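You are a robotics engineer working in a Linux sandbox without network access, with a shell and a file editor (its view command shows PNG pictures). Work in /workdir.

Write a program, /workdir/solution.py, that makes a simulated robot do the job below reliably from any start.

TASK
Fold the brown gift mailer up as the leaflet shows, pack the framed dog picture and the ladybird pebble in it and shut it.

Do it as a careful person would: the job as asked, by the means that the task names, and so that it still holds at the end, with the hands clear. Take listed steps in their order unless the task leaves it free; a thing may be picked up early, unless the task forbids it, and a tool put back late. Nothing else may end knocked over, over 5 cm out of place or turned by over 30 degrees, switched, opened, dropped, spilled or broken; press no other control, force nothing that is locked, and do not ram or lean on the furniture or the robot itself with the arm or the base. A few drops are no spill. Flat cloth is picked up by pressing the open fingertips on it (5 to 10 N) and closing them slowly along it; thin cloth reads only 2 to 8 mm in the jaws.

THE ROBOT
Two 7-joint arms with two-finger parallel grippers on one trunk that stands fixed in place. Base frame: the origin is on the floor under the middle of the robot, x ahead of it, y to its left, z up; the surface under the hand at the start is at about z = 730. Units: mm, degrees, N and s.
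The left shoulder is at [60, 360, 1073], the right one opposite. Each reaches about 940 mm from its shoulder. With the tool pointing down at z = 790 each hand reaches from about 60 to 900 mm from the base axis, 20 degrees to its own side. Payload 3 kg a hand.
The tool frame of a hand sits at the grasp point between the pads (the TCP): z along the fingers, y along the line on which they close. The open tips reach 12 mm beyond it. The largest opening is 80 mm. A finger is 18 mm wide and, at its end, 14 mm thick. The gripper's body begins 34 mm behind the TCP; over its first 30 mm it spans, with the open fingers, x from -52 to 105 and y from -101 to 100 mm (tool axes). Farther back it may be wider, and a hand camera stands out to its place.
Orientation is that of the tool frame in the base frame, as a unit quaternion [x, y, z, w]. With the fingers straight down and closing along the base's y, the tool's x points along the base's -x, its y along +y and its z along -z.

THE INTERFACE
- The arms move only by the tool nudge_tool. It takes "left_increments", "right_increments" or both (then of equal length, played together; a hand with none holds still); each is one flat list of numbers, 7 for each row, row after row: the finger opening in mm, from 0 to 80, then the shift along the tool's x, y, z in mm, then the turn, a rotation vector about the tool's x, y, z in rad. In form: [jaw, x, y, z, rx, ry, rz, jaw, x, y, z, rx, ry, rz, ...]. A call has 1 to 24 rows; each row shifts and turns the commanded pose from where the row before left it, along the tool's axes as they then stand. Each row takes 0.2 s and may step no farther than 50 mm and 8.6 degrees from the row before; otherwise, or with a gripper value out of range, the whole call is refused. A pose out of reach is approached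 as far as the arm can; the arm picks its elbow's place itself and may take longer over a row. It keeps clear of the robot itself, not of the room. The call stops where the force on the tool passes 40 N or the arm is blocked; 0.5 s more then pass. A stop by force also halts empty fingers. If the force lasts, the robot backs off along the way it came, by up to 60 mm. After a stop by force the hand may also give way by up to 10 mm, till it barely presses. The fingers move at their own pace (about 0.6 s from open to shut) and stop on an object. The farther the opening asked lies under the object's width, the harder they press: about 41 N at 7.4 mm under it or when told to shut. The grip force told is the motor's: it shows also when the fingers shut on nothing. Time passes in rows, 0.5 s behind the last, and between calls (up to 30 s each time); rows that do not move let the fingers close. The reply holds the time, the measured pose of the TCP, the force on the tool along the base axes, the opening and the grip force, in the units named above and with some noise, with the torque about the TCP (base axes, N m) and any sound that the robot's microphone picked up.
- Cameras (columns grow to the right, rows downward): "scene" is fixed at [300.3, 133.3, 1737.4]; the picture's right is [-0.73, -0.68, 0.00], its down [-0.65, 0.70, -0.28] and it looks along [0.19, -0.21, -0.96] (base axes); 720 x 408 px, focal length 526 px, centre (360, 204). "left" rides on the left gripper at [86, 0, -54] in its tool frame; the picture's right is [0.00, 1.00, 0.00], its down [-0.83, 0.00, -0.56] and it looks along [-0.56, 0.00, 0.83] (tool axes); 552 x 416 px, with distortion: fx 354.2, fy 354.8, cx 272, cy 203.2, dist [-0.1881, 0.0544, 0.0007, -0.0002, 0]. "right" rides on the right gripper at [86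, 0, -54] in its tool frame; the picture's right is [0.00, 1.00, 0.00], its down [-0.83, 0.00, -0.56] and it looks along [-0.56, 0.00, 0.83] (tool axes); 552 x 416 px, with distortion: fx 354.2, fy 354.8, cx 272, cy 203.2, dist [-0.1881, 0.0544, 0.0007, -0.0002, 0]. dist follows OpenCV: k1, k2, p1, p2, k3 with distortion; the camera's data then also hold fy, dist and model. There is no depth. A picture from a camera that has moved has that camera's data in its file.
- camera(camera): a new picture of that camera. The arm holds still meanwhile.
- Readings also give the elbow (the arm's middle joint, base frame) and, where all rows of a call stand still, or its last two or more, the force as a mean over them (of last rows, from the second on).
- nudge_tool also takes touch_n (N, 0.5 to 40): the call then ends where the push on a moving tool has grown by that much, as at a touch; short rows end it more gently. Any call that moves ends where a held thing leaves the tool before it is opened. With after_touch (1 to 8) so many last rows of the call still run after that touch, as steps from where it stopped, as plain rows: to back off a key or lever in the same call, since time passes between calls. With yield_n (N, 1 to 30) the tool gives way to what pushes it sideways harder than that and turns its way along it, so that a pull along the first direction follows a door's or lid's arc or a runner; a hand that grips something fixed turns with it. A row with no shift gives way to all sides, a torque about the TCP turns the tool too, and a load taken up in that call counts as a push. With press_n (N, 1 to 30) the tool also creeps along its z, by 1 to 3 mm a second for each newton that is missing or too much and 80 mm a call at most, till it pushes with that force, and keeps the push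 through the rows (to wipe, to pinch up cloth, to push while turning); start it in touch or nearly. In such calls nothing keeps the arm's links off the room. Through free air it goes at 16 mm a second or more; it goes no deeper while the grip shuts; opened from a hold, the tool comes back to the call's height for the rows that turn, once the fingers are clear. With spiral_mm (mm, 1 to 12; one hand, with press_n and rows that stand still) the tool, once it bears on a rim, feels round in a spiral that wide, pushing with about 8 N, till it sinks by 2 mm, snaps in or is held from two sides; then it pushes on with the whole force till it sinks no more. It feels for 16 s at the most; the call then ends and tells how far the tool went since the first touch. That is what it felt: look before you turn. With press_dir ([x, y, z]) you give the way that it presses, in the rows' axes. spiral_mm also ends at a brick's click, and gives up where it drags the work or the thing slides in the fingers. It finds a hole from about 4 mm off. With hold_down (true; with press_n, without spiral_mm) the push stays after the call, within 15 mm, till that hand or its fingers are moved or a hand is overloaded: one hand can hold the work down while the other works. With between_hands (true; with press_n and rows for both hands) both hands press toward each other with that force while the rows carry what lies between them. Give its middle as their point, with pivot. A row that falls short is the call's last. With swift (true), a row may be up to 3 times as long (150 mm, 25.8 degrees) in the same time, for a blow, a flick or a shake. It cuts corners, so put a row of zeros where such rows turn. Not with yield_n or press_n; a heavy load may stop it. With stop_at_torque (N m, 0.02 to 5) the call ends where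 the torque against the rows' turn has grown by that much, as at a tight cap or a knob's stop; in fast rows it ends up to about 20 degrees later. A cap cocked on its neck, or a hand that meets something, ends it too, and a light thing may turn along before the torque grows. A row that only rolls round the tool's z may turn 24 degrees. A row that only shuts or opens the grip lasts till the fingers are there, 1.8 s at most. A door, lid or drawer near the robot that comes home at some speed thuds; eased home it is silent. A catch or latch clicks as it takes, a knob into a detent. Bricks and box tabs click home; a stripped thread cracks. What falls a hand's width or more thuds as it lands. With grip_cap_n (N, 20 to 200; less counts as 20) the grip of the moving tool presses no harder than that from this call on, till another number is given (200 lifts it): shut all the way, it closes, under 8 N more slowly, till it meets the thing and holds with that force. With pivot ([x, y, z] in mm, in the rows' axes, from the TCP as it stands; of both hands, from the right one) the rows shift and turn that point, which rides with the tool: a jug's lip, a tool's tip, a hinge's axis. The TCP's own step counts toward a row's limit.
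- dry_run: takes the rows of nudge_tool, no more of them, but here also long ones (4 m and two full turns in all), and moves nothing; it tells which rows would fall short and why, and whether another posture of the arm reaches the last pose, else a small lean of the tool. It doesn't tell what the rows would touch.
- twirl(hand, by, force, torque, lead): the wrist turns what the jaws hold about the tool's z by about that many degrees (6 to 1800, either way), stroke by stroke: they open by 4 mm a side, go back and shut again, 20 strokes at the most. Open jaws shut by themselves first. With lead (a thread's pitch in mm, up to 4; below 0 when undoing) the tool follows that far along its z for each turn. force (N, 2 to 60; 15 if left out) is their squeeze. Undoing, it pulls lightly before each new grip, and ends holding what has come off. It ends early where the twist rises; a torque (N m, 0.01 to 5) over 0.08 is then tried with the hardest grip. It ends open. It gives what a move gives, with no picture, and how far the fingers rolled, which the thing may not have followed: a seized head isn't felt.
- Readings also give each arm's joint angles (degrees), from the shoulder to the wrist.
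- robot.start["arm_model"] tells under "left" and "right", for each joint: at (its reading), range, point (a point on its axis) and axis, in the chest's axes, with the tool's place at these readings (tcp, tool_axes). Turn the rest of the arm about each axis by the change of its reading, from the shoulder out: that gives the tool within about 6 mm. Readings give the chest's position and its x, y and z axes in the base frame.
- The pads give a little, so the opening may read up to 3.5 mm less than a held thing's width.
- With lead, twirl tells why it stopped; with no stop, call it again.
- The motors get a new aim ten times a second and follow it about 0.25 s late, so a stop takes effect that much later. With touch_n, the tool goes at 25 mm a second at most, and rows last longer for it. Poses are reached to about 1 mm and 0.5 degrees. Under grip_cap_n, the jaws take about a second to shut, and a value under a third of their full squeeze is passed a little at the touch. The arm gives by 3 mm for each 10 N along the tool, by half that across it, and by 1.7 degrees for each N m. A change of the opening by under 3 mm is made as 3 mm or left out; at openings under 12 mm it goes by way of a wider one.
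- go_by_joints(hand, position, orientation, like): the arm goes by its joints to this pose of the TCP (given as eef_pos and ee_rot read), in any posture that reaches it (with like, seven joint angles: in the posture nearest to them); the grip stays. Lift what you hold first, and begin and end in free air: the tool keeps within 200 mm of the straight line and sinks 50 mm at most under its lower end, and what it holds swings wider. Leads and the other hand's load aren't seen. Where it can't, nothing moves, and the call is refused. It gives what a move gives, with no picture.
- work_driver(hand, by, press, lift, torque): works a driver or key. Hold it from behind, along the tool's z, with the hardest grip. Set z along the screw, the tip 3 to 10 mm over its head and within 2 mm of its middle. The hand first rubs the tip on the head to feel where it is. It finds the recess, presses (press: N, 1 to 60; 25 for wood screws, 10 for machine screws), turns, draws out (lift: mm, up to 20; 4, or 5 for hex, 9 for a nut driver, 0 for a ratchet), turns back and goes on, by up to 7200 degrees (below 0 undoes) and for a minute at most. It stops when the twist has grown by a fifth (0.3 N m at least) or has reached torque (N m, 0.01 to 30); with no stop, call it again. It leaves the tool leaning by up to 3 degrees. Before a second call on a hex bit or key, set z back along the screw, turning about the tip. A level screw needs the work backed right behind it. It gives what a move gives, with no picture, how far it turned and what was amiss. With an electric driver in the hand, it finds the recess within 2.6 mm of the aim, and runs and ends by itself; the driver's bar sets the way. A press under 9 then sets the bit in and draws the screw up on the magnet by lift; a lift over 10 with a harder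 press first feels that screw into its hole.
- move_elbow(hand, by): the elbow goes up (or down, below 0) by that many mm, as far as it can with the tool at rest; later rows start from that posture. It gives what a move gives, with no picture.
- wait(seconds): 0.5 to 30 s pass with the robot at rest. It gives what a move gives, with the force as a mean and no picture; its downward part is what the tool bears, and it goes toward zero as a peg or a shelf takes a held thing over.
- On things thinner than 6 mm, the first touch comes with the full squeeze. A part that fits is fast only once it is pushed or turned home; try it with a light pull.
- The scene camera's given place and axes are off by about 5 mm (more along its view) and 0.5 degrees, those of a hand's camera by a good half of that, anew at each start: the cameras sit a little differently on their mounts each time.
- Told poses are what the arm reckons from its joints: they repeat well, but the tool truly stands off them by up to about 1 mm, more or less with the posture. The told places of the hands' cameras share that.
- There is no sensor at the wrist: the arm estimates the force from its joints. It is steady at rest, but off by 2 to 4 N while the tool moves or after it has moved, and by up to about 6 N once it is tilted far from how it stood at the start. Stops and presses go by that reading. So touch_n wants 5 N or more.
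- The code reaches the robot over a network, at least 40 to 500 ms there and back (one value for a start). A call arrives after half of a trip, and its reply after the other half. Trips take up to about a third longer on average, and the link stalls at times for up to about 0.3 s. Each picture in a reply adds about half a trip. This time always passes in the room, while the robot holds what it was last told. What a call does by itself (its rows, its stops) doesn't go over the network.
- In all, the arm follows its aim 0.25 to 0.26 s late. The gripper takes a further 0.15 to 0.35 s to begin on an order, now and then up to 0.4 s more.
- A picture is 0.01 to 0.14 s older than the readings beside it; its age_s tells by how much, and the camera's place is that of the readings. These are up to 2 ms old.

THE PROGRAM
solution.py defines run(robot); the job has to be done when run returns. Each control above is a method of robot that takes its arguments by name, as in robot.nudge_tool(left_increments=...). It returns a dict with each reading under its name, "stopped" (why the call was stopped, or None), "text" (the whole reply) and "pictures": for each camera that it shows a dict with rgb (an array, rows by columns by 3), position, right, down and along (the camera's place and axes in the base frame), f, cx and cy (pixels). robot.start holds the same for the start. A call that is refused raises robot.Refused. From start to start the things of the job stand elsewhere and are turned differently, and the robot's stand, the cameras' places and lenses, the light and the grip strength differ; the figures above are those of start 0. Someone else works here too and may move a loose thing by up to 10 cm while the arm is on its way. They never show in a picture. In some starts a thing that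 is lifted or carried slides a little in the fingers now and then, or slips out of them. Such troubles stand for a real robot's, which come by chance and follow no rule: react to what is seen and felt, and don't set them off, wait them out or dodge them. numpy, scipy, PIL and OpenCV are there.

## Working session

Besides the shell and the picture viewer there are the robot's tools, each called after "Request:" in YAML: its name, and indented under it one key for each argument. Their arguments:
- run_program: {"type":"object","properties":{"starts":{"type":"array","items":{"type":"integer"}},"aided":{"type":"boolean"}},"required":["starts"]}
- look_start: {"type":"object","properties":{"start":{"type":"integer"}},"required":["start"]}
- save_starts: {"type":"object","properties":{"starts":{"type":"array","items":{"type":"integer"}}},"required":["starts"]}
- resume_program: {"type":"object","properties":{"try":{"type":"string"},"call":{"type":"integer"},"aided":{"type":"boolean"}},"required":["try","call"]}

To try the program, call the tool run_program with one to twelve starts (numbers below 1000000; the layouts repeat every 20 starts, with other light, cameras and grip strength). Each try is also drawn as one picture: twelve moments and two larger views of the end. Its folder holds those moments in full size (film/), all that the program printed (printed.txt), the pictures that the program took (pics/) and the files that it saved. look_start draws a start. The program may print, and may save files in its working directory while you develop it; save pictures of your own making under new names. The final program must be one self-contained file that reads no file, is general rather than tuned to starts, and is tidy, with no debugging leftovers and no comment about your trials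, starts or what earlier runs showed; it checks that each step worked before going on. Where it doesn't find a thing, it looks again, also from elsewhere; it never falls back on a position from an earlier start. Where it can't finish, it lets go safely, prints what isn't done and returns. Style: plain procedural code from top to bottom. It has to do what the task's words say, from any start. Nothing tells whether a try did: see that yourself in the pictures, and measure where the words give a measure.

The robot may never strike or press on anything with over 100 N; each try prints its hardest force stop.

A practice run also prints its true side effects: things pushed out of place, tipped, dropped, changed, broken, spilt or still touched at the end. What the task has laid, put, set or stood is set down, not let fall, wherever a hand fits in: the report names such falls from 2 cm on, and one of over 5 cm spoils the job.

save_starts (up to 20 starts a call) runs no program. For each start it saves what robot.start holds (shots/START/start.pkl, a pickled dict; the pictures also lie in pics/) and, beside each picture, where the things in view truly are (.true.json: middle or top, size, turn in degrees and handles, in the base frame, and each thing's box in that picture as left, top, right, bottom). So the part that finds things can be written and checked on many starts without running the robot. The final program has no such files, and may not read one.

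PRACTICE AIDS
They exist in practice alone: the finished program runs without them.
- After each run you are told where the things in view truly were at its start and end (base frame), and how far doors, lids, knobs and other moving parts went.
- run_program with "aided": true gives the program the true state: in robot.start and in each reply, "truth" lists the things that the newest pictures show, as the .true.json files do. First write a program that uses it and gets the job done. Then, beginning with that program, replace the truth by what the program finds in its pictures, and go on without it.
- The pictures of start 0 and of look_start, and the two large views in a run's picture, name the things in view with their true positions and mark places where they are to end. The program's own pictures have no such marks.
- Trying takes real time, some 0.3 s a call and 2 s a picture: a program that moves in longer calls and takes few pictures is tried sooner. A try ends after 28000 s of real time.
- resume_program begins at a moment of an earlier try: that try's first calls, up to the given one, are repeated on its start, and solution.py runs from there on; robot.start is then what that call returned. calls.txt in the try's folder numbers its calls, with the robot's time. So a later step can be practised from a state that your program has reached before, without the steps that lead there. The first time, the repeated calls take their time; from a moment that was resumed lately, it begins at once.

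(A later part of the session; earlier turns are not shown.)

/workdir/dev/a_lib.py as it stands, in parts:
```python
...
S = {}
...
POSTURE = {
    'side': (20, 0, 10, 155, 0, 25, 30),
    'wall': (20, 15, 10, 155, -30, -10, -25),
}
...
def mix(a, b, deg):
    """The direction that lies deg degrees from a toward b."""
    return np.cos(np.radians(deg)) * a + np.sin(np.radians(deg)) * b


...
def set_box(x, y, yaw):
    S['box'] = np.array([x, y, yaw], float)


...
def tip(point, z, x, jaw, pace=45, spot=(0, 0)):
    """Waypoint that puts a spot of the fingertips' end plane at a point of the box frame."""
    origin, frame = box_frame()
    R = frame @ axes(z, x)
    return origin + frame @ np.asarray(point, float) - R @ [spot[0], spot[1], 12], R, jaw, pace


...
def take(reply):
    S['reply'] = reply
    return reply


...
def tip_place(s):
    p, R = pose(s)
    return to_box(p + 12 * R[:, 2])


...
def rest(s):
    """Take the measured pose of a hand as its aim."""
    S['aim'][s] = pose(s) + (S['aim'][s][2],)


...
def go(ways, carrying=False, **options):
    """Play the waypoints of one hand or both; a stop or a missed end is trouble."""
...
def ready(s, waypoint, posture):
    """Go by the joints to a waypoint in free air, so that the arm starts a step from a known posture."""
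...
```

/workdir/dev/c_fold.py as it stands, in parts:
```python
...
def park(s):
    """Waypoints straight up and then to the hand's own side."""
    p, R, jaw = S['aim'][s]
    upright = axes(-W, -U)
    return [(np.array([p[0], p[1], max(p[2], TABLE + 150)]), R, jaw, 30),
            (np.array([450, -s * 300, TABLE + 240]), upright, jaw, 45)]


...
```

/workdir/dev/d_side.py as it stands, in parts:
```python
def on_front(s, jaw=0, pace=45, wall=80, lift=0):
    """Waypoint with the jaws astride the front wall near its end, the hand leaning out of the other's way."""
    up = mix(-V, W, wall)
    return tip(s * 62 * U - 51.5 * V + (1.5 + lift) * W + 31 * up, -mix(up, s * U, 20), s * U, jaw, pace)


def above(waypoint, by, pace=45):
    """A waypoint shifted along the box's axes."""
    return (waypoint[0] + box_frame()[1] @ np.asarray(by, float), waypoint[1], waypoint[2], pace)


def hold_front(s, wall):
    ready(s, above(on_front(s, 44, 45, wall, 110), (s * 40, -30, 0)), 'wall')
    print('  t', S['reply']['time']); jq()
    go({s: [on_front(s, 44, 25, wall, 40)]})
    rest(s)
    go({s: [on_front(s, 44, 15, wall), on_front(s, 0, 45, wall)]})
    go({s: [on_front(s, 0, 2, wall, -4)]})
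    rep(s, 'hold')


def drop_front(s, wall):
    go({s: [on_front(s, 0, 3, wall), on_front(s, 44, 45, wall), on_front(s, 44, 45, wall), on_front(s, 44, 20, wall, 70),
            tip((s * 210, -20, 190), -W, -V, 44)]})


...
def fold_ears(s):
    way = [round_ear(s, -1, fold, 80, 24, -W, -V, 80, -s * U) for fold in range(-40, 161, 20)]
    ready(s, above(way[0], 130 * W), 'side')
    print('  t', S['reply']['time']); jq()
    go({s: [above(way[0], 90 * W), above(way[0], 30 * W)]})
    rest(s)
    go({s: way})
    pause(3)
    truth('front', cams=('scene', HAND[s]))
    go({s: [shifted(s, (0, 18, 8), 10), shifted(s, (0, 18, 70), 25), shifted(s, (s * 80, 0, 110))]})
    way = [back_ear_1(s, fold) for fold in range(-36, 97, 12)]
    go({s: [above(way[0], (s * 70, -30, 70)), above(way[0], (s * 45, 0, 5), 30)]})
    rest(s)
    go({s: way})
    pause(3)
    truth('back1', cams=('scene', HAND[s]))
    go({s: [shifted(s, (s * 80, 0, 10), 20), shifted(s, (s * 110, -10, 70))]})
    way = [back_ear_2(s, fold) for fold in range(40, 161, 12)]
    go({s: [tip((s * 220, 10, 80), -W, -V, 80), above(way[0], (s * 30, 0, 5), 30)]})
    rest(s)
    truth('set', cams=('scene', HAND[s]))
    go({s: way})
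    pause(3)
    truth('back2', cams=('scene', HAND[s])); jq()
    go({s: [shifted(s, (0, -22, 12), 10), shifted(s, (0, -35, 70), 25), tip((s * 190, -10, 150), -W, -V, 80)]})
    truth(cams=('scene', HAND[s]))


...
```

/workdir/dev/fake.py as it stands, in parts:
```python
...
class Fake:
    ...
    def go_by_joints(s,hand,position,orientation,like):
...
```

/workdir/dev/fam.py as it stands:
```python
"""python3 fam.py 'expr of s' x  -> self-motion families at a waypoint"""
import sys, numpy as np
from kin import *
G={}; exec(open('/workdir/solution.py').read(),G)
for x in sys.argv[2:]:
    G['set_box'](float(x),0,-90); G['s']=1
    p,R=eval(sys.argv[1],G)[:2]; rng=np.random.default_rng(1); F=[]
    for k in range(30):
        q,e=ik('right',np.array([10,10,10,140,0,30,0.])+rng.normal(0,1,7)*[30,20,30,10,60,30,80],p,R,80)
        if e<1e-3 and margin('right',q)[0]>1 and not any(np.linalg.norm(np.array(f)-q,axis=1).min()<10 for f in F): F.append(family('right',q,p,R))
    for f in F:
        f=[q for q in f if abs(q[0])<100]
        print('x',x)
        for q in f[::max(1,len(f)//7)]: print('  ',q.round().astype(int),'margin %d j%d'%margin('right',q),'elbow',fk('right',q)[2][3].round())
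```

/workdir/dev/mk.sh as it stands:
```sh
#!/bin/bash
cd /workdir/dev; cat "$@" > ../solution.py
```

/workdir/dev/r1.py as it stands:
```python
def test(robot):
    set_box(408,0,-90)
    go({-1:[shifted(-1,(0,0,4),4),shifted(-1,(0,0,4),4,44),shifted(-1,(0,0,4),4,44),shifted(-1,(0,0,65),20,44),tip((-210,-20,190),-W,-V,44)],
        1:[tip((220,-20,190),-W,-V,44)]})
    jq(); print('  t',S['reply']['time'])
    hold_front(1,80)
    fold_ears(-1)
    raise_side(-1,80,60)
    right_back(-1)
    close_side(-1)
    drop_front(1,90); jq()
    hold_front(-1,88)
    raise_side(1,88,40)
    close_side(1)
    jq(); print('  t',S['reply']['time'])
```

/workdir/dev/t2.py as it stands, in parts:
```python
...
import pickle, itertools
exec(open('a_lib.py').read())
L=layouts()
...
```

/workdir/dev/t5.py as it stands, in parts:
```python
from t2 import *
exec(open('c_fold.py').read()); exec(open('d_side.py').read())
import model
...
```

```bash
cd /workdir/dev; python3 - <<'E'
import re
s=open('a_lib.py').read()
s=s.replace("'wall': (20, 15, 10, 155, -30, -10, -25),","'wall': (-20, 38, 48, 146, -130, 14, 50),")
open('a_lib.py','w').write(s)
s=open('d_side.py').read()
s=s.replace("""on_front(s, 44, 20, wall, 70),
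            tip((s * 210, -20, 190), -W, -V, 44)]})""","""on_front(s, 44, 20, wall, 70),
            above(on_front(s, 44, 45, wall, 130), (s * 90, -20, 0))]})
    ready(s, tip((s * 230, -10, 190), -W, -V, 44), 'side')""")
open('d_side.py','w').write(s)
E
./mk.sh a_lib.py c_fold.py d_side.py z_dev.py r1.py; tail -5 /workdir/*/031*/calls.txt 2>/dev/null | cut -c1-200; ls /workdir; grep -n " q " /workdir/tries/031*/printed.txt | tail -3
```

```text
87 163.1 s camera
88 166.8 s wait
89 169.3 s nudge_tool
90 169.5 s camera
91 169.8 s camera
dev
pics
runs
shots
solution.py
start0
tmpgrep: /workdir/tries/031*/printed.txt: No such file or directory
```

```bash
cd /workdir; ls runs | tail -12; grep -n " q " runs/031*/printed.txt | tail -3; cd dev;  Q="$(grep ' q ' ../runs/031*/printed.txt | tail -1 | tr -d 'q[]')" V=1 python3 fake.py 13 408 0 -90
```

```text
028_start13
029_start13
030_start13
031_start13
032_start13
033_start13
034_start13
035_start13
036_start13
037_start13
038_start13
039_start13
7:  q [ 46  25  -6 157 -20 -21 -30] [  0  24  30 149 -49  16  75]
14:  q [ 46  25  -6 157 -20 -21 -30] [-20  38  45 141 101  23   6]
21:  q [ 47  25  -6 157 -20 -21 -30] [ 40  25 -12 142 -58   2  87]
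  q [-25 -29  55 160  35  43  -1] [  7 -20  18 163  10  37  16]
  q [-25 -29  55 160  35  43  -1] [ -24    4   49  152 -124  -14   60]
  q [ 28 -16  13 167   8  28  34] [  -9   34   37  140 -137    6   65]
  q [ 57  26 -22 148 -13  -3  51] [  -9   34   37  140 -137    6   65]
  q [ 40  -9 -14 160  -4  28  30] [ 18 -18   3 162   2  36  20]
  q [  -4   10   32  142 -147  -22   87] [ 18 -18   3 162   2  36  20]
  q [   8   34   23  128 -154  -12   91] [ 32  -8  -6 160  -2  28  28]
calls 49 {'left': array([   8.,   34.,   23.,  128., -154.,  -12.,   91.]), 'right': array([ 32.,  -8.,  -6., 160.,  -2.,  28.,  28.])}call 2 joints right [ -24    4   49  152 -124  -14   60] swing 135 dev 90 gap [172. 163.] low 133 (999,)
call 6 joints left [ 28 -16  13 167   8  28  34] swing 53 dev 15 gap [140. 110.] low 151 (999,)
call 16 joints left [ 20  -6   0 159  68  33 -41] swing 83 dev 7 gap [187. 149.] low 114 (999,)
call 26 ['run:461', 'test:482', 'close_side:425'] {'hands': (2, 17, 'Lbody-Rblock')}
call 27 ['run:461', 'test:482', 'close_side:427'] {'hands': (3, 1, 'Lbody-Rblock')}
call 29 ['run:461', 'test:482', 'close_side:431'] {'hands': (10, 5, 'Lbody-Rblock')}
call 31 ['run:461', 'test:483', 'drop_front:324'] {'right joint': (2, 11, 6)}
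call 32 joints right [ 18 -18   3 162   2  36  20] swing 140 dev 127 gap [217. 135.] low 159 (999,)
call 33 joints left [  -4   10   32  142 -147  -22   87] swing 143 dev 97 gap [213. 135.] low 138 (999,)
call 37 joints right [ 20  -6   0 159  68  33 -41] swing 67 dev 8 gap [218. 198.] low 124 (999,)
call 45 ['run:461', 'test:486', 'close_side:425'] {'hands': (2, 17, 'Lblock-Rbody')}
call 46 ['run:461', 'test:486', 'close_side:427'] {'hands': (3, 1, 'Lblock-Rbody')}
call 48 ['run:461', 'test:486', 'close_side:431'] {'hands': (10, 5, 'Lblock-Rbody')}
```

```bash
cd /workdir/dev; python3 fam.py 'tip(50*U-51.5*V+41*W,-mix(W,U,32),U,0)' 365 420 470
```

```text
x 365
   [  96   22  -44  152  118   36 -146] margin 22 j4 elbow [  97. -179. 1343.]
   [  80   19  -28  151  118   30 -150] margin 23 j4 elbow [ 128. -200. 1350.]
   [  63   17  -12  150  119   26 -154] margin 23 j4 elbow [ 152. -218. 1352.]
   [  46   17    4  149  120   22 -158] margin 24 j4 elbow [ 173. -234. 1352.]
   [  29   18   20  148  121   18 -162] margin 25 j4 elbow [ 196. -252. 1350.]
   [  13   21   35  147  124   13 -169] margin 27 j4 elbow [ 222. -273. 1343.]
   [   0   27   46  144  131    7 -181] margin 27 j7 elbow [ 253. -300. 1330.]
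   [  -8   32   51  141  143    3 -198] margin 11 j7 elbow [ 278. -325. 1313.]
x 365
   [ -28   59   69  158   48  -32 -116] margin 1 j6 elbow [ 348. -426. 1213.]
   [ -25   51   64  161   34  -28 -100] margin 5 j6 elbow [ 333. -406. 1246.]
   [-22  45  58 163  18 -25 -85] margin 7 j6 elbow [ 322. -389. 1266.]
   [-17  40  51 163   2 -25 -70] margin 8 j6 elbow [ 313. -372. 1280.]
   [-12  37  42 163 -14 -25 -55] margin 7 j6 elbow [ 305. -354. 1290.]
   [ -4  34  32 162 -28 -27 -41] margin 6 j6 elbow [ 297. -332. 1297.]
   [  6  32  21 160 -40 -29 -28] margin 3 j6 elbow [ 287. -306. 1301.]
x 365
   [ -68   97   60  154 -120   52    0] margin 2 j2 elbow [ 244. -618.  994.]
   [ -61   86   60  153 -119   41    7] margin 13 j2 elbow [ 278. -603. 1055.]
   [ -54   75   60  151 -118   31   14] margin 22 j4 elbow [ 304. -574. 1114.]
   [ -47   65   57  149 -120   21   22] margin 24 j4 elbow [ 320. -536. 1165.]
   [ -40   57   54  147 -124   13   33] margin 27 j4 elbow [ 327. -495. 1204.]
   [ -33   51   51  144 -131    7   45] margin 29 j4 elbow [ 328. -459. 1231.]
   [ -28   47   49  142 -140    4   58] margin 24 j5 elbow [ 327. -432. 1247.]
   [ -24   45   48  140 -150    1   72] margin 14 j5 elbow [ 324. -411. 1258.]
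   [ -21   43   48  138 -160    0   86] margin 3 j5 elbow [ 321. -394. 1267.]
x 420
   [  97   30  -51  147  111   43 -141] margin 27 j4 elbow [  99. -150. 1320.]
   [  77   23  -32  145  109   34 -145] margin 28 j4 elbow [ 144. -187. 1337.]
   [  57   20  -12  145  108   27 -148] margin 29 j4 elbow [ 175. -216. 1343.]
   [  36   20    8  144  107   21 -151] margin 30 j4 elbow [ 203. -242. 1342.]
   [  15   23   28  143  108   14 -156] margin 31 j4 elbow [ 232. -272. 1337.]
   [  -3   30   46  141  110    5 -164] margin 33 j4 elbow [ 269. -312. 1319.]
   [ -13   38   54  136  123   -3 -183] margin 25 j7 elbow [ 301. -346. 1293.]
   [ -15   41   54  132  142   -6 -206] margin 2 j7 elbow [ 314. -359. 1278.]
x 420
   [ -31   66   73  145   71  -32 -146] margin 1 j6 elbow [ 355. -448. 1182.]
   [ -27   51   67  151   55  -20 -123] margin 12 j6 elbow [ 332. -414. 1246.]
   [-25  45  60 155  31 -17 -99] margin 15 j6 elbow [ 319. -401. 1267.]
   [-22  41  52 156   5 -16 -76] margin 16 j6 elbow [ 313. -392. 1278.]
   [-17  38  42 156 -21 -17 -53] margin 16 j6 elbow [ 309. -379. 1283.]
   [-10  36  31 153 -45 -18 -30] margin 14 j6 elbow [ 307. -360. 1287.]
   [  3  34  17 148 -64 -24  -9] margin 9 j6 elbow [ 300. -322. 1291.]
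x 420
   [ -65   98   64  147 -113   51   -6] margin 1 j2 elbow [ 255. -610.  994.]
   [ -57   82   62  146 -110   36    1] margin 16 j2 elbow [ 293. -588. 1076.]
   [ -48   68   58  144 -107   22    8] margin 29 j4 elbow [ 318. -544. 1151.]
   [ -38   56   52  142 -109    9   17] margin 32 j4 elbow [ 329. -487. 1208.]
   [ -28   48   45  138 -116    0   31] margin 32 j6 elbow [ 330. -437. 1240.]
   [ -22   45   41  135 -130   -5   48] margin 28 j6 elbow [ 329. -410. 1251.]
   [ -19   44   41  131 -144   -6   66] margin 19 j5 elbow [ 329. -394. 1255.]
   [ -17   44   43  129 -160   -7   85] margin 4 j5 elbow [ 328. -384. 1258.]
x 470
   [  98   41  -58  141  109   54 -136] margin 33 j4 elbow [  95. -112. 1282.]
   [  58   24  -18  139  100   31 -142] margin 34 j4 elbow [ 188. -205. 1331.]
   [  13   26   27  138   93   14 -146] margin 35 j4 elbow [ 250. -279. 1326.]
   [ -20   42   58  142   68   -7 -133] margin 26 j6 elbow [ 312. -375. 1280.]
   [-23  42  54 149  19  -9 -90] margin 23 j6 elbow [ 315. -396. 1275.]
   [-22  42  43 148 -30  -9 -48] margin 23 j6 elbow [ 317. -402. 1270.]
   [-26  46  41 139 -78  -4  -7] margin 29 j6 elbow [ 329. -429. 1246.]
   [ -53   79   63  139 -100   32   -6] margin 20 j2 elbow [ 309. -570. 1098.]
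x 470
   [ 18  37  -1 132 -90 -31  20] margin 2 j6 elbow [ 304. -281. 1275.]
   [  7  38  11 132 -94 -24  21] margin 8 j6 elbow [ 314. -315. 1273.]
   [  -3   40   20  131 -102  -19   26] margin 14 j6 elbow [ 323. -345. 1266.]
   [  -8   42   26  128 -114  -16   36] margin 17 j6 elbow [ 328. -361. 1259.]
   [ -10   43   29  125 -126  -15   49] margin 18 j6 elbow [ 332. -367. 1254.]
   [ -11   44   32  123 -138  -14   61] margin 18 j6 elbow [ 334. -369. 1251.]
   [ -12   45   35  121 -150  -14   74] margin 13 j5 elbow [ 336. -371. 1248.]
   [ -13   46   39  119 -162  -14   87] margin 1 j5 elbow [ 337. -371. 1246.]
```

```bash
cd /workdir/dev; python3 - <<'E'
s=open('a_lib.py').read()
s=s.replace("'wall': (-20, 38, 48, 146, -130, 14, 50),","'wall': (56, 20, -10, 146, 112, 27, -148),")
open('a_lib.py','w').write(s)
s=open('d_side.py').read()
s=s.replace("tip(s * 62 * U - 51.5 * V + (1.5 + lift) * W + 31 * up, -mix(up, s * U, 20), s * U, jaw, pace)","tip(s * 49 * U - 51.5 * V + (1.5 + lift) * W + 38 * up, -mix(up, s * U, 30), s * U, jaw, pace)")
open('d_side.py','w').write(s)
E
./mk.sh a_lib.py c_fold.py d_side.py z_dev.py r1.py; for x in 365 408 470; do Q="$(grep ' q ' ../runs/031*/printed.txt | tail -1 | tr -d 'q[]')" V=1 ; sed -i "s/set_box([0-9]*,0,-90)/set_box($x,0,-90)/" ../solution.py; echo x $x; Q="$(grep ' q ' ../runs/031*/printed.txt | tail -1 | tr -d 'q[]')" V=1 python3 fake.py 13 $x 0 -90 2>&1 | grep -v "^calls"; done; ./mk.sh a_lib.py c_fold.py d_side.py z_dev.py r1.py
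```

```text
x 365
call 1 ['run:461', 'test:475', 'go:146'] {'right joint': (5, 6, 4)}
call 2 joints right [  61  -12   -2  165  118    8 -150] swing 169 dev 56 gap [124. 166.] low 138 (999,)
call 6 joints left [ 34 -22  14 173  11  29  37] swing 48 dev 12 gap [102. 111.] low 151 (999,)
call 7 ['run:461', 'test:479', 'fold_ears:349'] {'left joint': (1, 1, 4)}
call 8 ['run:461', 'test:479', 'fold_ears:351'] {'left joint': (4, 1, 4)}
call 9 ['run:461', 'test:479', 'fold_ears:354'] {'left joint': (5, 8, 4)}
call 10 ['run:461', 'test:479', 'fold_ears:356'] {'left joint': (6, 1, 4)}
call 16 joints left [ 26 -12  -3 166  71  31 -41] swing 122 dev 34 gap [146. 148.] low 114 (999,)
call 22 ['run:461', 'test:481', 'right_back:395'] {'left joint': (6, 3, 4), 'arms': (9, 21, '')}
call 23 ['run:461', 'test:481', 'right_back:395'] {'arms': (37, 1, '')}
call 24 ['run:461', 'test:482', 'close_side:419'] {'left joint': (2, 3, 4)}
call 25 ['run:461', 'test:482', 'close_side:425'] {'arms': (47, 24, '')}
call 26 ['run:461', 'test:482', 'close_side:425'] {'arms': (28, 9, ''), 'hands': (3, 17, 'Lbody-Rblock')}
call 27 ['run:461', 'test:482', 'close_side:427'] {'arms': (33, 1, ''), 'hands': (3, 1, 'Lbody-Rblock')}
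call 28 ['run:461', 'test:482', 'close_side:427'] {'arms': (43, 1, '')}
call 29 ['run:461', 'test:482', 'close_side:431'] {'arms': (42, 5, ''), 'hands': (10, 5, 'Lbody-Rblock')}
call 30 ['run:461', 'test:482', 'close_side:437'] {'arms': (41, 9, '')}
call 31 ['run:461', 'test:483', 'drop_front:324'] {'right ik': (-35, 11, ''), 'right joint': (5, 10, 4)}
  q [-14 -36  50 166  39  46   0] [ 15 -28  13 169  10  38  19]
  q [-14 -36  50 166  39  46   0] [  61  -12   -2  165  118    8 -150]
  q [ 34 -22  14 173  11  29  37] [  57   18   -4  148  144   20 -182]
  q [ 66  24 -27 154 -10  -6  53] [  57   18   -4  148  144   20 -182]
TROUBLE a hand fell short ['test:483', 'drop_front:324']
x 408
call 2 joints right [  59   -9   -6  162  107   10 -145] swing 161 dev 48 gap [122. 170.] low 138 (999,)
call 6 joints left [ 28 -16  13 167   8  28  34] swing 53 dev 15 gap [ 98. 111.] low 151 (999,)
call 16 joints left [ 20  -6   0 159  68  33 -41] swing 83 dev 7 gap [138. 148.] low 114 (999,)
call 20 ['run:461', 'test:480', 'raise_side:413'] {'arms': (46, 14, '')}
call 22 ['run:461', 'test:481', 'right_back:395'] {'arms': (22, 21, '')}
call 23 ['run:461', 'test:481', 'right_back:395'] {'arms': (33, 1, '')}
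call 25 ['run:461', 'test:482', 'close_side:425'] {'arms': (45, 24, '')}
call 26 ['run:461', 'test:482', 'close_side:425'] {'arms': (27, 9, ''), 'hands': (2, 17, 'Lbody-Rblock')}
call 27 ['run:461', 'test:482', 'close_side:427'] {'arms': (31, 1, ''), 'hands': (3, 1, 'Lbody-Rblock')}
call 28 ['run:461', 'test:482', 'close_side:427'] {'arms': (41, 1, '')}
call 29 ['run:461', 'test:482', 'close_side:431'] {'arms': (40, 5, ''), 'hands': (9, 5, 'Lbody-Rblock')}
call 30 ['run:461', 'test:482', 'close_side:437'] {'arms': (40, 9, '')}
call 31 ['run:461', 'test:483', 'drop_front:324'] {'right joint': (5, 11, 4)}
call 32 joints right [ 18 -18   3 162   2  36  20] swing 132 dev 15 gap [219. 191.] low 165 (999,)
call 33 joints left [  54   -9   -6  163   84   17 -123] swing 152 dev 18 gap [180. 186.] low 138 (999,)
call 37 joints right [ 20  -6   0 159  68  33 -41] swing 67 dev 8 gap [157. 197.] low 124 (999,)
call 41 ['run:461', 'test:485', 'raise_side:413'] {'arms': (34, 14, '')}
call 44 ['run:461', 'test:486', 'close_side:425'] {'arms': (45, 24, '')}
call 45 ['run:461', 'test:486', 'close_side:425'] {'arms': (27, 9, ''), 'hands': (2, 17, 'Lblock-Rbody')}
call 46 ['run:461', 'test:486', 'close_side:427'] {'arms': (31, 1, ''), 'hands': (3, 1, 'Lblock-Rbody')}
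call 47 ['run:461', 'test:486', 'close_side:427'] {'arms': (41, 1, '')}
call 48 ['run:461', 'test:486', 'close_side:431'] {'arms': (40, 5, ''), 'hands': (9, 5, 'Lblock-Rbody')}
call 49 ['run:461', 'test:486', 'close_side:437'] {'arms': (40, 9, '')}
  q [-25 -29  55 160  35  43  -1] [  7 -20  18 163  10  37  16]
  q [-25 -29  55 160  35  43  -1] [  59   -9   -6  162  107   10 -145]
  q [ 28 -16  13 167   8  28  34] [  58   20   -9  145  134   20 -174]
  q [ 57  26 -22 148 -13  -3  51] [  58   20   -9  145  134   20 -174]
  q [ 40  -9 -14 160  -4  28  30] [ 18 -18   3 162   2  36  20]
  q [  54   -9   -6  163   84   17 -123] [ 18 -18   3 162   2  36  20]
  q [  54   20   -7  145  109   23 -149] [ 32  -8  -6 160  -2  28  28]
x 470
call 2 joints right [  55   -3  -10  156   94   14 -139] swing 154 dev 38 gap [131. 175.] low 138 (999,)
call 6 joints left [ 22  -8  12 159   3  29  31] swing 58 dev 13 gap [ 87. 111.] low 151 (999,)
call 16 joints left [ 11   2   5 149  63  36 -39] swing 63 dev 9 gap [129. 148.] low 114 (999,)
call 20 ['run:461', 'test:480', 'raise_side:413'] {'arms': (41, 14, '')}
call 22 ['run:461', 'test:481', 'right_back:395'] {'arms': (22, 21, '')}
call 23 ['run:461', 'test:481', 'right_back:395'] {'arms': (33, 1, '')}
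call 25 ['run:461', 'test:482', 'close_side:425'] {'arms': (35, 24, '')}
call 26 ['run:461', 'test:482', 'close_side:425'] {'arms': (22, 9, ''), 'hands': (2, 17, 'Lbody-Rblock')}
call 27 ['run:461', 'test:482', 'close_side:427'] {'arms': (29, 1, ''), 'hands': (3, 1, 'Lbody-Rblock')}
call 28 ['run:461', 'test:482', 'close_side:427'] {'arms': (33, 1, '')}
call 29 ['run:461', 'test:482', 'close_side:431'] {'arms': (34, 1, ''), 'hands': (10, 5, 'Lbody-Rblock')}
call 30 ['run:461', 'test:482', 'close_side:437'] {'arms': (30, 9, '')}
call 32 joints right [ 15  -8   3 151   1  37  18] swing 132 dev 11 gap [204. 193.] low 165 (999,)
call 33 joints left [  51   -3  -12  155   75   22 -121] swing 144 dev 13 gap [176. 189.] low 137 (999,)
call 37 joints right [ 11   2   5 149  63  36 -39] swing 62 dev 7 gap [158. 197.] low 124 (999,)
call 41 ['run:461', 'test:485', 'raise_side:413'] {'arms': (34, 14, '')}
call 44 ['run:461', 'test:486', 'close_side:425'] {'arms': (37, 24, '')}
call 45 ['run:461', 'test:486', 'close_side:425'] {'arms': (25, 9, ''), 'hands': (2, 17, 'Lblock-Rbody')}
call 46 ['run:461', 'test:486', 'close_side:427'] {'arms': (32, 1, ''), 'hands': (3, 1, 'Lblock-Rbody')}
call 47 ['run:461', 'test:486', 'close_side:427'] {'arms': (37, 1, '')}
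call 48 ['run:461', 'test:486', 'close_side:431'] {'arms': (37, 1, ''), 'hands': (10, 5, 'Lblock-Rbody')}
call 49 ['run:461', 'test:486', 'close_side:437'] {'arms': (33, 9, '')}
  q [-36 -16  59 151  22  39   5] [ -3 -10  24 153   7  37  15]
  q [-36 -16  59 151  22  39   5] [  55   -3  -10  156   94   14 -139]
  q [ 22  -8  12 159   3  29  31] [  55   24  -11  139  120   22 -164]
  q [ 47  29 -16 138  -8   2  42] [  55   24  -11  139  120   22 -164]
  q [ 36   0 -13 150   0  30  23] [ 15  -8   3 151   1  37  18]
  q [  51   -3  -12  155   75   22 -121] [ 15  -8   3 151   1  37  18]
  q [  51   24  -10  138   97   26 -141] [ 33   0 -10 150   0  30  23]
```

```bash
cd /workdir/dev; python3 - <<'E'
s=open('a_lib.py').read()
s=s.replace("'wall': (56, 20, -10, 146, 112, 27, -148),","'wall': (-48, 50, 60, 155, -110, 20, 10),")
open('a_lib.py','w').write(s)
s=open('d_side.py').read()
s=s.replace("above(on_front(s, 44, 45, wall, 110), (s * 40, -30, 0))","on_front(s, 44, 45, wall, 90)")
s=s.replace("""on_front(s, 44, 20, wall, 70),
            above(on_front(s, 44, 45, wall, 130), (s * 90, -20, 0))]})""","""on_front(s, 44, 20, wall, 90)]})""")
s=s.replace("ready(s, tip((s * 230, -10, 190), -W, -V, 44), 'side')","ready(s, tip((s * 230, 0, 150), -W, -V, 44), 'side')")
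s=s.replace("ready(s, above(way[0], 130 * W), 'side')","ready(s, above(way[0], 100 * W), 'side')").replace("go({s: [above(way[0], 90 * W), above(way[0], 30 * W)]})","go({s: [above(way[0], 30 * W)]})")
open('d_side.py','w').write(s)
E
cat > fx.sh <<'E'
#!/bin/bash
# fx.sh "Q" x...   : fake run at several box x
Q="$1"; shift; cp ../solution.py /workdir/tmp/keep.py
for x in "$@"; do sed -i "s/set_box([0-9]*,0,-90)/set_box($x,0,-90)/" ../solution.py; echo x $x; Q="$Q" python3 fake.py 13 $x 0 -90 2>&1 | grep -v "^calls" | sed "s/'run:[0-9]*', //"; done; cp /workdir/tmp/keep.py ../solution.py
E
chmod +x fx.sh; ./mk.sh a_lib.py c_fold.py d_side.py z_dev.py r1.py; ./fx.sh "47 25 -6 157 -20 -21 -30 40 25 -12 142 -58 2 87" 365 408 470
```

```text
x 365
call 1 ['test:474', 'go:146'] {'right joint': (5, 6, 4)}
call 2 joints right [ -57   53   77  159 -115   25   27] swing 125 dev 161 gap [199. 144.] low 21 (999,)
call 7 ['test:478', 'fold_ears:348'] {'left joint': (1, 1, 4)}
call 8 ['test:478', 'fold_ears:350'] {'left joint': (4, 1, 4)}
call 9 ['test:478', 'fold_ears:353'] {'left joint': (5, 8, 4)}
call 10 ['test:478', 'fold_ears:355'] {'left joint': (6, 1, 4)}
call 22 ['test:480', 'right_back:394'] {'left joint': (6, 3, 4)}
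call 24 ['test:481', 'close_side:418'] {'left joint': (2, 3, 4)}
call 26 ['test:481', 'close_side:424'] {'hands': (3, 17, 'Lbody-Rblock')}
call 27 ['test:481', 'close_side:426'] {'hands': (3, 1, 'Lbody-Rblock')}
call 29 ['test:481', 'close_side:430'] {'hands': (10, 5, 'Lbody-Rblock')}
call 32 joints right [ 20 -16   4 168   2  28  21] swing 94 dev 128 gap [188. 120.] low 24 (999,)
call 33 joints left [-56  49  75 158 -98  18  15] swing 98 dev 159 gap [230. 161.] low 2 (999,)
call 43 ['test:485', 'close_side:418'] {'right joint': (3, 3, 4)}
call 45 ['test:485', 'close_side:424'] {'hands': (3, 15, 'Lblock-Rbody')}
call 46 ['test:485', 'close_side:426'] {'hands': (3, 1, 'Lblock-Rbody')}
call 48 ['test:485', 'close_side:430'] {'hands': (10, 5, 'Lblock-Rbody')}
  q [-14 -36  50 166  39  46   0] [ 15 -28  13 169  10  38  19]
  q [-14 -36  50 166  39  46   0] [ -57   53   77  159 -115   25   27]
  q [ 32 -15  16 173  11  21  37] [ -47   66   60  152 -136   31   34]
  q [ 67  24 -26 154  -7  -6  50] [ -47   66   60  152 -136   31   34]
  q [ 43 -15 -15 167  -8  28  35] [ 20 -16   4 168   2  28  21]
  q [-56  49  75 158 -98  18  15] [ 20 -16   4 168   2  28  21]
  q [ -44   63   57  148 -119   21   24] [ 30 -15   0 167   0  28  30]
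x 408
call 2 joints right [ -55   50   74  153 -109   20   20] swing 119 dev 133 gap [192. 144.] low 36 (999,)
call 26 ['test:481', 'close_side:424'] {'hands': (2, 17, 'Lbody-Rblock')}
call 27 ['test:481', 'close_side:426'] {'hands': (3, 1, 'Lbody-Rblock')}
call 29 ['test:481', 'close_side:430'] {'hands': (9, 5, 'Lbody-Rblock')}
call 32 joints right [ 17 -10   4 161   1  28  20] swing 82 dev 126 gap [188. 120.] low 22 (999,)
call 33 joints left [-56  53  74 153 -90  20   4] swing 96 dev 166 gap [230. 161.] low -9 (999,)
call 45 ['test:485', 'close_side:424'] {'hands': (2, 17, 'Lblock-Rbody')}
call 46 ['test:485', 'close_side:426'] {'hands': (3, 1, 'Lblock-Rbody')}
call 48 ['test:485', 'close_side:430'] {'hands': (9, 5, 'Lblock-Rbody')}
  q [-25 -29  55 160  35  43  -1] [  7 -20  18 163  10  37  16]
  q [-25 -29  55 160  35  43  -1] [ -55   50   74  153 -109   20   20]
  q [ 27  -9  14 168   6  21  35] [ -46   65   59  146 -130   26   28]
  q [ 57  26 -22 148 -12  -3  51] [ -46   65   59  146 -130   26   28]
  q [ 40  -9 -14 160  -4  28  30] [ 17 -10   4 161   1  28  20]
  q [-56  53  74 153 -90  20   4] [ 17 -10   4 161   1  28  20]
  q [ -43   62   56  144 -109   19   14] [ 32  -8  -6 160  -2  28  28]
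x 470
call 26 ['test:481', 'close_side:424'] {'hands': (2, 17, 'Lbody-Rblock')}
call 27 ['test:481', 'close_side:426'] {'hands': (3, 1, 'Lbody-Rblock')}
call 29 ['test:481', 'close_side:430'] {'hands': (10, 5, 'Lbody-Rblock')}
call 32 joints right [ 14  -1   4 151   0  30  18] swing 72 dev 135 gap [188. 120.] low 12 (999,)
call 33 joints left [-55  60  73 146 -82  26  -8] swing 91 dev 182 gap [226. 161.] low -26 (999,)
call 45 ['test:485', 'close_side:424'] {'hands': (2, 17, 'Lblock-Rbody')}
call 46 ['test:485', 'close_side:426'] {'hands': (3, 1, 'Lblock-Rbody')}
call 48 ['test:485', 'close_side:430'] {'hands': (10, 5, 'Lblock-Rbody')}
  q [-36 -16  59 151  22  39   5] [ -3 -10  24 153   7  37  15]
  q [-36 -16  59 151  22  39   5] [-51  50  70 146 -98  17   7]
  q [ 22  -2  12 159   1  23  33] [ -43   64   57  138 -120   21   18]
  q [ 47  29 -16 138  -8   2  42] [ -43   64   57  138 -120   21   18]
  q [ 36   0 -13 150   0  30  23] [ 14  -1   4 151   0  30  18]
  q [-55  60  73 146 -82  26  -8] [ 14  -1   4 151   0  30  18]
  q [-44  66  58 138 -96  21  -2] [ 33   0 -10 150   0  30  23]
```

```bash
cd /workdir/dev; cat > r2.py <<'E'
def test(robot):
    import time
    set_box(408,0,-90)
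    def t(tag): print(tag,'t',S['reply']['time'],S['reply']['stopped'],np.round(S['reply']['right_joint angles']),np.round(S['reply']['right_elbow']),tip_place(1))
    def j(wp,posture):
        p,R=wp[:2]
        try:
            take(robot.go_by_joints(hand='right',position=p.tolist(),orientation=Rotation.from_matrix(R).as_quat().tolist(),like=list(POSTURE[posture]))); rest(1); t(posture)
        except robot.Refused as e: print('refused',str(e)[:400])
    go({-1:park(-1)})
    j(tip((230,0,150),-W,-V,44),'side')
    print(S['reply']['text'][:200])
    j(on_front(1,44,45,80,90),'wall')
    j(tip((230,0,150),-W,-V,44),'side')
    take(robot.move_elbow(hand='right',by=-200)); t('elbow')
    go({1:[on_front(1,44,45,80,90)]}); t('go')
    go({1:[tip((230,0,150),-W,-V,44)]}); t('back')
    take(robot.move_elbow(hand='right',by=300)); t('elbow')
E
./mk.sh a_lib.py c_fold.py d_side.py z_dev.py r2.py
```

```text
(no output)
```

Request:
run_program:
  starts: [13,2,7]
  aided: true

```text
start 13: the program ran to its end; ended at 22 s after 8 calls; force stops 0; side effects: none; picture: runs/040_start13/film.png
truly, at the start (base frame, mm): brown gift mailer middle [452.0, -41.0, 731.0], turned -94.0 degrees; framed dog picture middle [523.0, -290.0, 738.0], turned -141.0 degrees; brown gift mailer inside top [456.0, -41.0, 733.0], turned -94.0 degrees; ladybird pebble middle [536.0, 242.0, 740.0], turned -96.0 degrees; brown gift mailer right inner wall middle [438.0, -218.0, 731.0], turned to -0.0 degrees (shut 90.0, open 0.0); brown gift mailer left lid wing middle [619.0, 40.0, 731.0], turned to 0.0 degrees (shut 90.0, open 0.0); brown gift mailer right wall top middle [441.0, -187.0, 731.0], turned to -0.0 degrees (shut 90.0, open 0.0); brown gift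 mailer left back ear middle [539.0, 55.0, 731.0], turned to 0.0 degrees (shut 90.0, open 0.0); brown gift mailer right outer wall middle [443.0, -154.0, 731.0], turned to -0.0 degrees (shut 90.0, open 0.0); brown gift mailer right back ear middle [523.0, -149.0, 731.0], turned to 0.0 degrees (shut 90.0, open 0.0); brown gift mailer left inner wall middle [465.0, 136.0, 731.0], turned to -0.0 degrees (shut 90.0, open 0.0); brown gift mailer left wall top middle [463.0, 104.0, 731.0], turned to -0.0 degrees (shut 90.0, open 0.0); brown gift mailer left outer wall middle [460.0, 72.0, 731.0], turned to -0.0 degrees (shut 90.0, open 0.0); brown gift mailer right lid wing middle [605.0, -146.0, 731.0], turned to 0.0 degrees (shut 90.0, open 0.0); brown gift mailer right front ear middle [365.0, -137.0, 731.0], turned to -0.0 degrees (shut 90.0, open 0.0); mailer leaflet middle [871.0, 3.0, 863.0], turned -89.0 degrees
truly, at the end (base frame, mm): brown gift mailer middle [452.0, -41.0, 731.0], turned -94.0 degrees; framed dog picture middle [523.0, -290.0, 738.0], turned -141.0 degrees; brown gift mailer inside top [456.0, -41.0, 733.0], turned -94.0 degrees; ladybird pebble middle [536.0, 242.0, 740.0], turned -96.0 degrees; brown gift mailer right inner wall middle [438.0, -218.0, 731.0], turned to -0.0 degrees (shut 90.0, open 0.0); brown gift mailer right wall top middle [441.0, -187.0, 731.0], turned to -0.0 degrees (shut 90.0, open 0.0); brown gift mailer right outer wall middle [443.0, -154.0, 731.0], turned to -0.0 degrees (shut 90.0, open 0.0); brown gift mailer right front ear middle [365.0, -137.0, 731.0], turned to -0.0 degrees (shut 90.0, open 0.0); brown gift mailer right back ear middle [523.0, -149.0, 731.0], turned to 0.0 degrees (shut 90.0, open 0.0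); brown gift mailer front wall middle [371.0, -35.0, 731.0], turned to 0.0 degrees (shut 90.0, open 0.0); brown gift mailer right lid wing middle [605.0, -146.0, 731.0], turned to 0.0 degrees (shut 90.0, open 0.0); brown gift mailer back wall middle [533.0, -47.0, 731.0], turned to -0.0 degrees (shut 90.0, open 0.0); brown gift mailer left inner wall middle [465.0, 136.0, 731.0], turned to -0.0 degrees (shut 90.0, open 0.0); brown gift mailer left wall top middle [463.0, 104.0, 731.0], turned to -0.0 degrees (shut 90.0, open 0.0); brown gift mailer lid middle [612.0, -53.0, 731.0], turned to -0.0 degrees (shut 90.0, open 0.0); brown gift mailer left outer wall middle [460.0, 72.0, 731.0], turned to -0.0 degrees (shut 90.0, open 0.0)
truly, parts that move: brown gift mailer right inner wall turns from 90 (shut) to 0 (open) degrees: -0 at the start, -0 to -0 on the way, -0 at the end; brown gift mailer left lid wing turns from 90 (shut) to 0 (open) degrees: 0 at the start, 0 to 0 on the way, 0 at the end; brown gift mailer right wall top turns from 90 (shut) to 0 (open) degrees: -0 at the start, -0 to -0 on the way, -0 at the end; brown gift mailer left back ear turns from 90 (shut) to 0 (open) degrees: 0 at the start, 0 to 0 on the way, 0 at the end; brown gift mailer right outer wall turns from 90 (shut) to 0 (open) degrees: -0 at the start, -0 to -0 on the way, -0 at the end; brown gift mailer right back ear turns from 90 (shut) to 0 (open) degrees: 0 at the start, 0 to 0 on the way, 0 at the end; brown gift mailer left inner wall turns from 90 (shut) to 0 (open) degrees: -0 at the start, -0 to -0 on the way, -0 at the end; brown gift mailer left wall top turns from 90 (shut) to 0 (open) degrees: -0 at the start, -0 to -0 on the way, -0 at the end
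side t 3.6 None [ 17. -10.   4. 161.   1.  28.  20.] [  85. -347. 1398.] [229.9  -0.6 150.6]
time: 3.6
left_eef_pos: [450.3, 300.3, 969.3]
left_ee_rot: [-0.001, 1.0, 0.0, 0.0]
left_ft_force: [0.5, -1.0, -0.2]
left_moment: [0.11, 0.17, -0.16]
left_opening: 80.0
left_grasp_force: 0.1
left_joint
wall t 7.0 None [ -54.   48.   74.  153. -110.   18.   22.] [ 272. -514. 1268.] [ 49.1 -58.1 128.6]
side t 10.6 None [ 17. -10.   4. 161.   1.  28.  20.] [  86. -347. 1398.] [229.8   0.2 150.1]
elbow t 13.8 None [-56. -62.  85. 155.  73.  67. -28.] [ -26.  -85. 1227.] [229.6   0.2 150. ]
go t 16.9 None [ -36.  -60.   93.  159.  116.   63. -122.] [-114. -132. 1229.] [ 49.5 -59.8 128.9]
back t 19.9 None [-56. -61.  85. 155.  73.  66. -29.] [ -26.  -88. 1231.] [230.3  -0.7 150.2]
elbow t 22.4 None [-11. -11.  34. 161.  14.  29.  10.] [  73. -315. 1396.] [230.6  -0.5 149.8]

start 2: the program ran to its end; ended at 21 s after 8 calls; force stops 0; side effects: none; picture: runs/040_start2/film.png
truly, at the start (base frame, mm): brown gift mailer middle [400.0, 138.0, 731.0], turned -90.0 degrees; framed dog picture middle [509.0, -187.0, 738.0], turned 154.0 degrees; brown gift mailer inside top [404.0, 138.0, 733.0], turned -90.0 degrees; ladybird pebble middle [506.0, 359.0, 740.0], turned -99.0 degrees; brown gift mailer left inner wall middle [402.0, 316.0, 731.0], turned to -0.0 degrees (shut 90.0, open 0.0); brown gift mailer left wall top middle [401.0, 284.0, 731.0], turned to -0.0 degrees (shut 90.0, open 0.0); brown gift mailer left outer wall middle [401.0, 251.0, 731.0], turned to -0.0 degrees (shut 90.0, open 0.0); brown gift mailer left back ear middle [481.0, 240.0, 731.0], turned to 0.0 degrees (shut 90.0, open 0.0); brown gift mailer left front ear middle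 [322.0, 241.0, 731.0], turned to -0.0 degrees (shut 90.0, open 0.0); brown gift mailer left lid wing middle [562.0, 231.0, 731.0], turned to 0.0 degrees (shut 90.0, open 0.0); brown gift mailer right inner wall middle [399.0, -39.0, 731.0], turned to -0.0 degrees (shut 90.0, open 0.0); brown gift mailer right wall top middle [399.0, -7.0, 731.0], turned to -0.0 degrees (shut 90.0, open 0.0); brown gift mailer back wall middle [482.0, 138.0, 731.0], turned to -0.0 degrees (shut 90.0, open 0.0); brown gift mailer right outer wall middle [399.0, 25.0, 731.0], turned to -0.0 degrees (shut 90.0, open 0.0); brown gift mailer front wall middle [320.0, 139.0, 731.0], turned to 0.0 degrees (shut 90.0, open 0.0); brown gift mailer right back ear middle [479.0, 35.0, 731.0], turned to 0.0 degrees (shut 90.0, open 0.0)
truly, at the end (base frame, mm): brown gift mailer middle [400.0, 138.0, 731.0], turned -90.0 degrees; framed dog picture middle [509.0, -187.0, 738.0], turned 154.0 degrees; brown gift mailer inside top [404.0, 138.0, 733.0], turned -90.0 degrees; ladybird pebble middle [506.0, 359.0, 740.0], turned -99.0 degrees; brown gift mailer left wall top middle [401.0, 284.0, 731.0], turned to -0.0 degrees (shut 90.0, open 0.0); brown gift mailer left inner wall middle [402.0, 316.0, 731.0], turned to -0.0 degrees (shut 90.0, open 0.0); brown gift mailer left back ear middle [481.0, 240.0, 731.0], turned to 0.0 degrees (shut 90.0, open 0.0); brown gift mailer left outer wall middle [401.0, 251.0, 731.0], turned to -0.0 degrees (shut 90.0, open 0.0); brown gift mailer right inner wall middle [399.0, -39.0, 731.0], turned to -0.0 degrees (shut 90.0, open 0.0); brown gift mailer left lid wing middle [562.0, 231.0, 731.0], turned to 0.0 degrees (shut 90.0, open 0.0); brown gift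 mailer right wall top middle [399.0, -7.0, 731.0], turned to -0.0 degrees (shut 90.0, open 0.0); brown gift mailer left front ear middle [322.0, 241.0, 731.0], turned to -0.0 degrees (shut 90.0, open 0.0); brown gift mailer back wall middle [482.0, 138.0, 731.0], turned to -0.0 degrees (shut 90.0, open 0.0); brown gift mailer right outer wall middle [399.0, 25.0, 731.0], turned to -0.0 degrees (shut 90.0, open 0.0); brown gift mailer lid middle [561.0, 137.0, 731.0], turned to -0.0 degrees (shut 90.0, open 0.0); brown gift mailer front wall middle [320.0, 139.0, 731.0], turned to 0.0 degrees (shut 90.0, open 0.0)
truly, parts that move: brown gift mailer left inner wall turns from 90 (shut) to 0 (open) degrees: -0 at the start, -0 to -0 on the way, -0 at the end; brown gift mailer left wall top turns from 90 (shut) to 0 (open) degrees: -0 at the start, -0 to -0 on the way, -0 at the end; brown gift mailer left outer wall turns from 90 (shut) to 0 (open) degrees: -0 at the start, -0 to -0 on the way, -0 at the end; brown gift mailer left back ear turns from 90 (shut) to 0 (open) degrees: 0 at the start, 0 to 0 on the way, 0 at the end; brown gift mailer left front ear turns from 90 (shut) to 0 (open) degrees: -0 at the start, -0 to -0 on the way, -0 at the end; brown gift mailer left lid wing turns from 90 (shut) to 0 (open) degrees: 0 at the start, 0 to 0 on the way, 0 at the end; brown gift mailer right inner wall turns from 90 (shut) to 0 (open) degrees: -0 at the start, -0 to -0 on the way, -0 at the end; brown gift mailer right wall top turns from 90 (shut) to 0 (open) degrees: -0 at the start, -0 to -0 on the way, -0 at the end
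side t 2.7 None [ 22.  -9.  -1. 161.  -0.  28.  20.] [  88. -351. 1398.] [230.4   0.1 149.4]
time: 2.7
left_eef_pos: [450.2, 299.8, 969.8]
left_ee_rot: [0.0, 1.0, 0.0, 0.0]
left_ft_force: [0.5, -0.8, 0.7]
left_moment: [-0.06, 0.15, 0.08]
left_opening: 79.9
left_grasp_force: 0.1
left_joint ang
wall t 6.1 None [ -54.   48.   74.  153. -110.   18.   22.] [ 272. -514. 1268.] [ 48.9 -58.5 128.9]
side t 9.6 None [ 18. -10.   3. 161.   1.  28.  20.] [  86. -347. 1398.] [229.7  -0.3 149.9]
elbow t 12.7 None [-56. -62.  85. 155.  73.  67. -28.] [ -26.  -85. 1227.] [230.1  -0.2 150.2]
go t 15.7 None [ -36.  -59.   93.  158.  116.   62. -122.] [-112. -132. 1232.] [ 49.5 -58.6 128.3]
back t 18.7 None [-56. -61.  85. 155.  72.  66. -28.] [ -23.  -89. 1234.] [230.2  -0.2 150. ]
elbow t 21.0 None [-15. -12.  39. 161.  16.  29.   9.] [  72. -310. 1396.] [230.4   0.1 150. ]

start 7: the program ran to its end; ended at 23 s after 8 calls; force stops 0; side effects: none; picture: runs/040_start7/film.png
truly, at the start (base frame, mm): brown gift mailer middle [434.0, 53.0, 731.0], turned -102.0 degrees; framed dog picture middle [537.0, -298.0, 738.0], turned 140.0 degrees; brown gift mailer inside top [438.0, 53.0, 733.0], turned -102.0 degrees; ladybird pebble middle [581.0, 294.0, 740.0], turned -101.0 degrees; brown gift mailer right lid wing middle [573.0, -71.0, 731.0], turned to 0.0 degrees (shut 90.0, open 0.0); brown gift mailer left inner wall middle [470.0, 228.0, 731.0], turned to -0.0 degrees (shut 90.0, open 0.0); brown gift mailer right back ear middle [491.0, -63.0, 731.0], turned to 0.0 degrees (shut 90.0, open 0.0); brown gift mailer left wall top middle [464.0, 196.0, 731.0], turned to -0.0 degrees (shut 90.0, open 0.0); brown gift mailer right inner wall middle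 [398.0, -121.0, 731.0], turned to -0.0 degrees (shut 90.0, open 0.0); brown gift mailer right wall top middle [405.0, -89.0, 731.0], turned to -0.0 degrees (shut 90.0, open 0.0); brown gift mailer left outer wall middle [457.0, 164.0, 731.0], turned to -0.0 degrees (shut 90.0, open 0.0); brown gift mailer right outer wall middle [411.0, -57.0, 731.0], turned to -0.0 degrees (shut 90.0, open 0.0); brown gift mailer left back ear middle [533.0, 138.0, 731.0], turned to 0.0 degrees (shut 90.0, open 0.0); brown gift mailer left front ear middle [377.0, 170.0, 731.0], turned to -0.0 degrees (shut 90.0, open 0.0); brown gift mailer lid middle [591.0, 21.0, 731.0], turned to -0.0 degrees (shut 90.0, open 0.0); teal painting smock middle [749.0, -367.0, 754.0], its own corners (two of the hem, then the upper outer ends) [[762.0, -271.0, 735.0], [837.0, -453.0, 733.0], [774.0, -410.0, 738.0], [694.0, -372.0, 733.0]], the middle of its top edge [815.0, -343.0, 731.0], 20% lying open
truly, at the end (base frame, mm): brown gift mailer middle [434.0, 53.0, 731.0], turned -102.0 degrees; framed dog picture middle [537.0, -298.0, 738.0], turned 140.0 degrees; brown gift mailer inside top [438.0, 53.0, 733.0], turned -102.0 degrees; ladybird pebble middle [581.0, 294.0, 740.0], turned -101.0 degrees; brown gift mailer right inner wall middle [398.0, -121.0, 731.0], turned to -0.0 degrees (shut 90.0, open 0.0); brown gift mailer right wall top middle [405.0, -89.0, 731.0], turned to -0.0 degrees (shut 90.0, open 0.0); brown gift mailer right outer wall middle [411.0, -57.0, 731.0], turned to -0.0 degrees (shut 90.0, open 0.0); brown gift mailer right back ear middle [491.0, -63.0, 731.0], turned to 0.0 degrees (shut 90.0, open 0.0); brown gift mailer left inner wall middle [470.0, 228.0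, 731.0], turned to -0.0 degrees (shut 90.0, open 0.0); brown gift mailer left wall top middle [464.0, 196.0, 731.0], turned to -0.0 degrees (shut 90.0, open 0.0); brown gift mailer right front ear middle [336.0, -31.0, 731.0], turned to -0.0 degrees (shut 90.0, open 0.0); brown gift mailer left outer wall middle [457.0, 164.0, 731.0], turned to -0.0 degrees (shut 90.0, open 0.0); brown gift mailer right lid wing middle [573.0, -71.0, 731.0], turned to 0.0 degrees (shut 90.0, open 0.0); brown gift mailer left front ear middle [377.0, 170.0, 731.0], turned to -0.0 degrees (shut 90.0, open 0.0); brown gift mailer left back ear middle [533.0, 138.0, 731.0], turned to 0.0 degrees (shut 90.0, open 0.0); brown gift mailer back wall middle [514.0, 37.0, 731.0], turned to -0.0 degrees (shut 90.0, open 0.0)
truly, parts that move: brown gift mailer right lid wing turns from 90 (shut) to 0 (open) degrees: 0 at the start, 0 to 0 on the way, 0 at the end; brown gift mailer left inner wall turns from 90 (shut) to 0 (open) degrees: -0 at the start, -0 to -0 on the way, -0 at the end; brown gift mailer right back ear turns from 90 (shut) to 0 (open) degrees: 0 at the start, 0 to 0 on the way, 0 at the end; brown gift mailer left wall top turns from 90 (shut) to 0 (open) degrees: -0 at the start, -0 to -0 on the way, -0 at the end; brown gift mailer right inner wall turns from 90 (shut) to 0 (open) degrees: -0 at the start, -0 to -0 on the way, -0 at the end; brown gift mailer right wall top turns from 90 (shut) to 0 (open) degrees: -0 at the start, -0 to -0 on the way, -0 at the end; brown gift mailer left outer wall turns from 90 (shut) to 0 (open) degrees: -0 at the start, -0 to -0 on the way, -0 at the end; brown gift mailer right outer wall turns from 90 (shut) to 0 (open) degrees: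 -0 at the start, -0 to -0 on the way, -0 at the end
side t 3.1 None [ 15. -10.   6. 161.   2.  28.  19.] [  85. -345. 1398.] [230.3  -0.6 149.9]
time: 3.1
left_eef_pos: [450.4, 299.6, 969.6]
left_ee_rot: [0.001, 1.0, 0.001, -0.001]
left_ft_force: [-0.1, -1.2, 0.8]
left_moment: [0.01, -0.02, 0.04]
left_opening: 80.0
left_grasp_force: 0.1
left_j
wall t 6.7 None [ -54.   48.   73.  153. -109.   17.   22.] [ 272. -514. 1268.] [ 49.4 -57.8 129. ]
side t 10.4 None [ 17. -10.   3. 161.   1.  28.  20.] [  86. -347. 1398.] [230.1   0.1 150. ]
elbow t 13.7 None [-56. -62.  85. 155.  73.  67. -28.] [ -26.  -86. 1228.] [230.    0.4 150.1]
go t 16.9 None [ -36.  -59.   93.  158.  116.   62. -122.] [-112. -133. 1232.] [ 48.8 -58.4 129.1]
back t 20.1 None [-56. -61.  85. 155.  72.  66. -28.] [ -25.  -87. 1231.] [230.3  -0.2 149.9]
elbow t 22.7 None [-15. -12.  38. 161.  15.  30.  10.] [  72. -310. 1396.] [230.4  -0.7 149.8]
```

```bash
ls -la --time-style=full-iso /workdir/runs | tail -4
```

```text
drwxr-xr-x  4 agent agent 4096 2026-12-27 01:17:50.079727242 +0000 039_start13
drwxr-xr-x  4 agent agent 4096 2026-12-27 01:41:26.027786965 +0000 040_start13
drwxr-xr-x  4 agent agent 4096 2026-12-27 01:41:25.731786952 +0000 040_start2
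drwxr-xr-x  4 agent agent 4096 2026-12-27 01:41:25.455786941 +0000 040_start7
```

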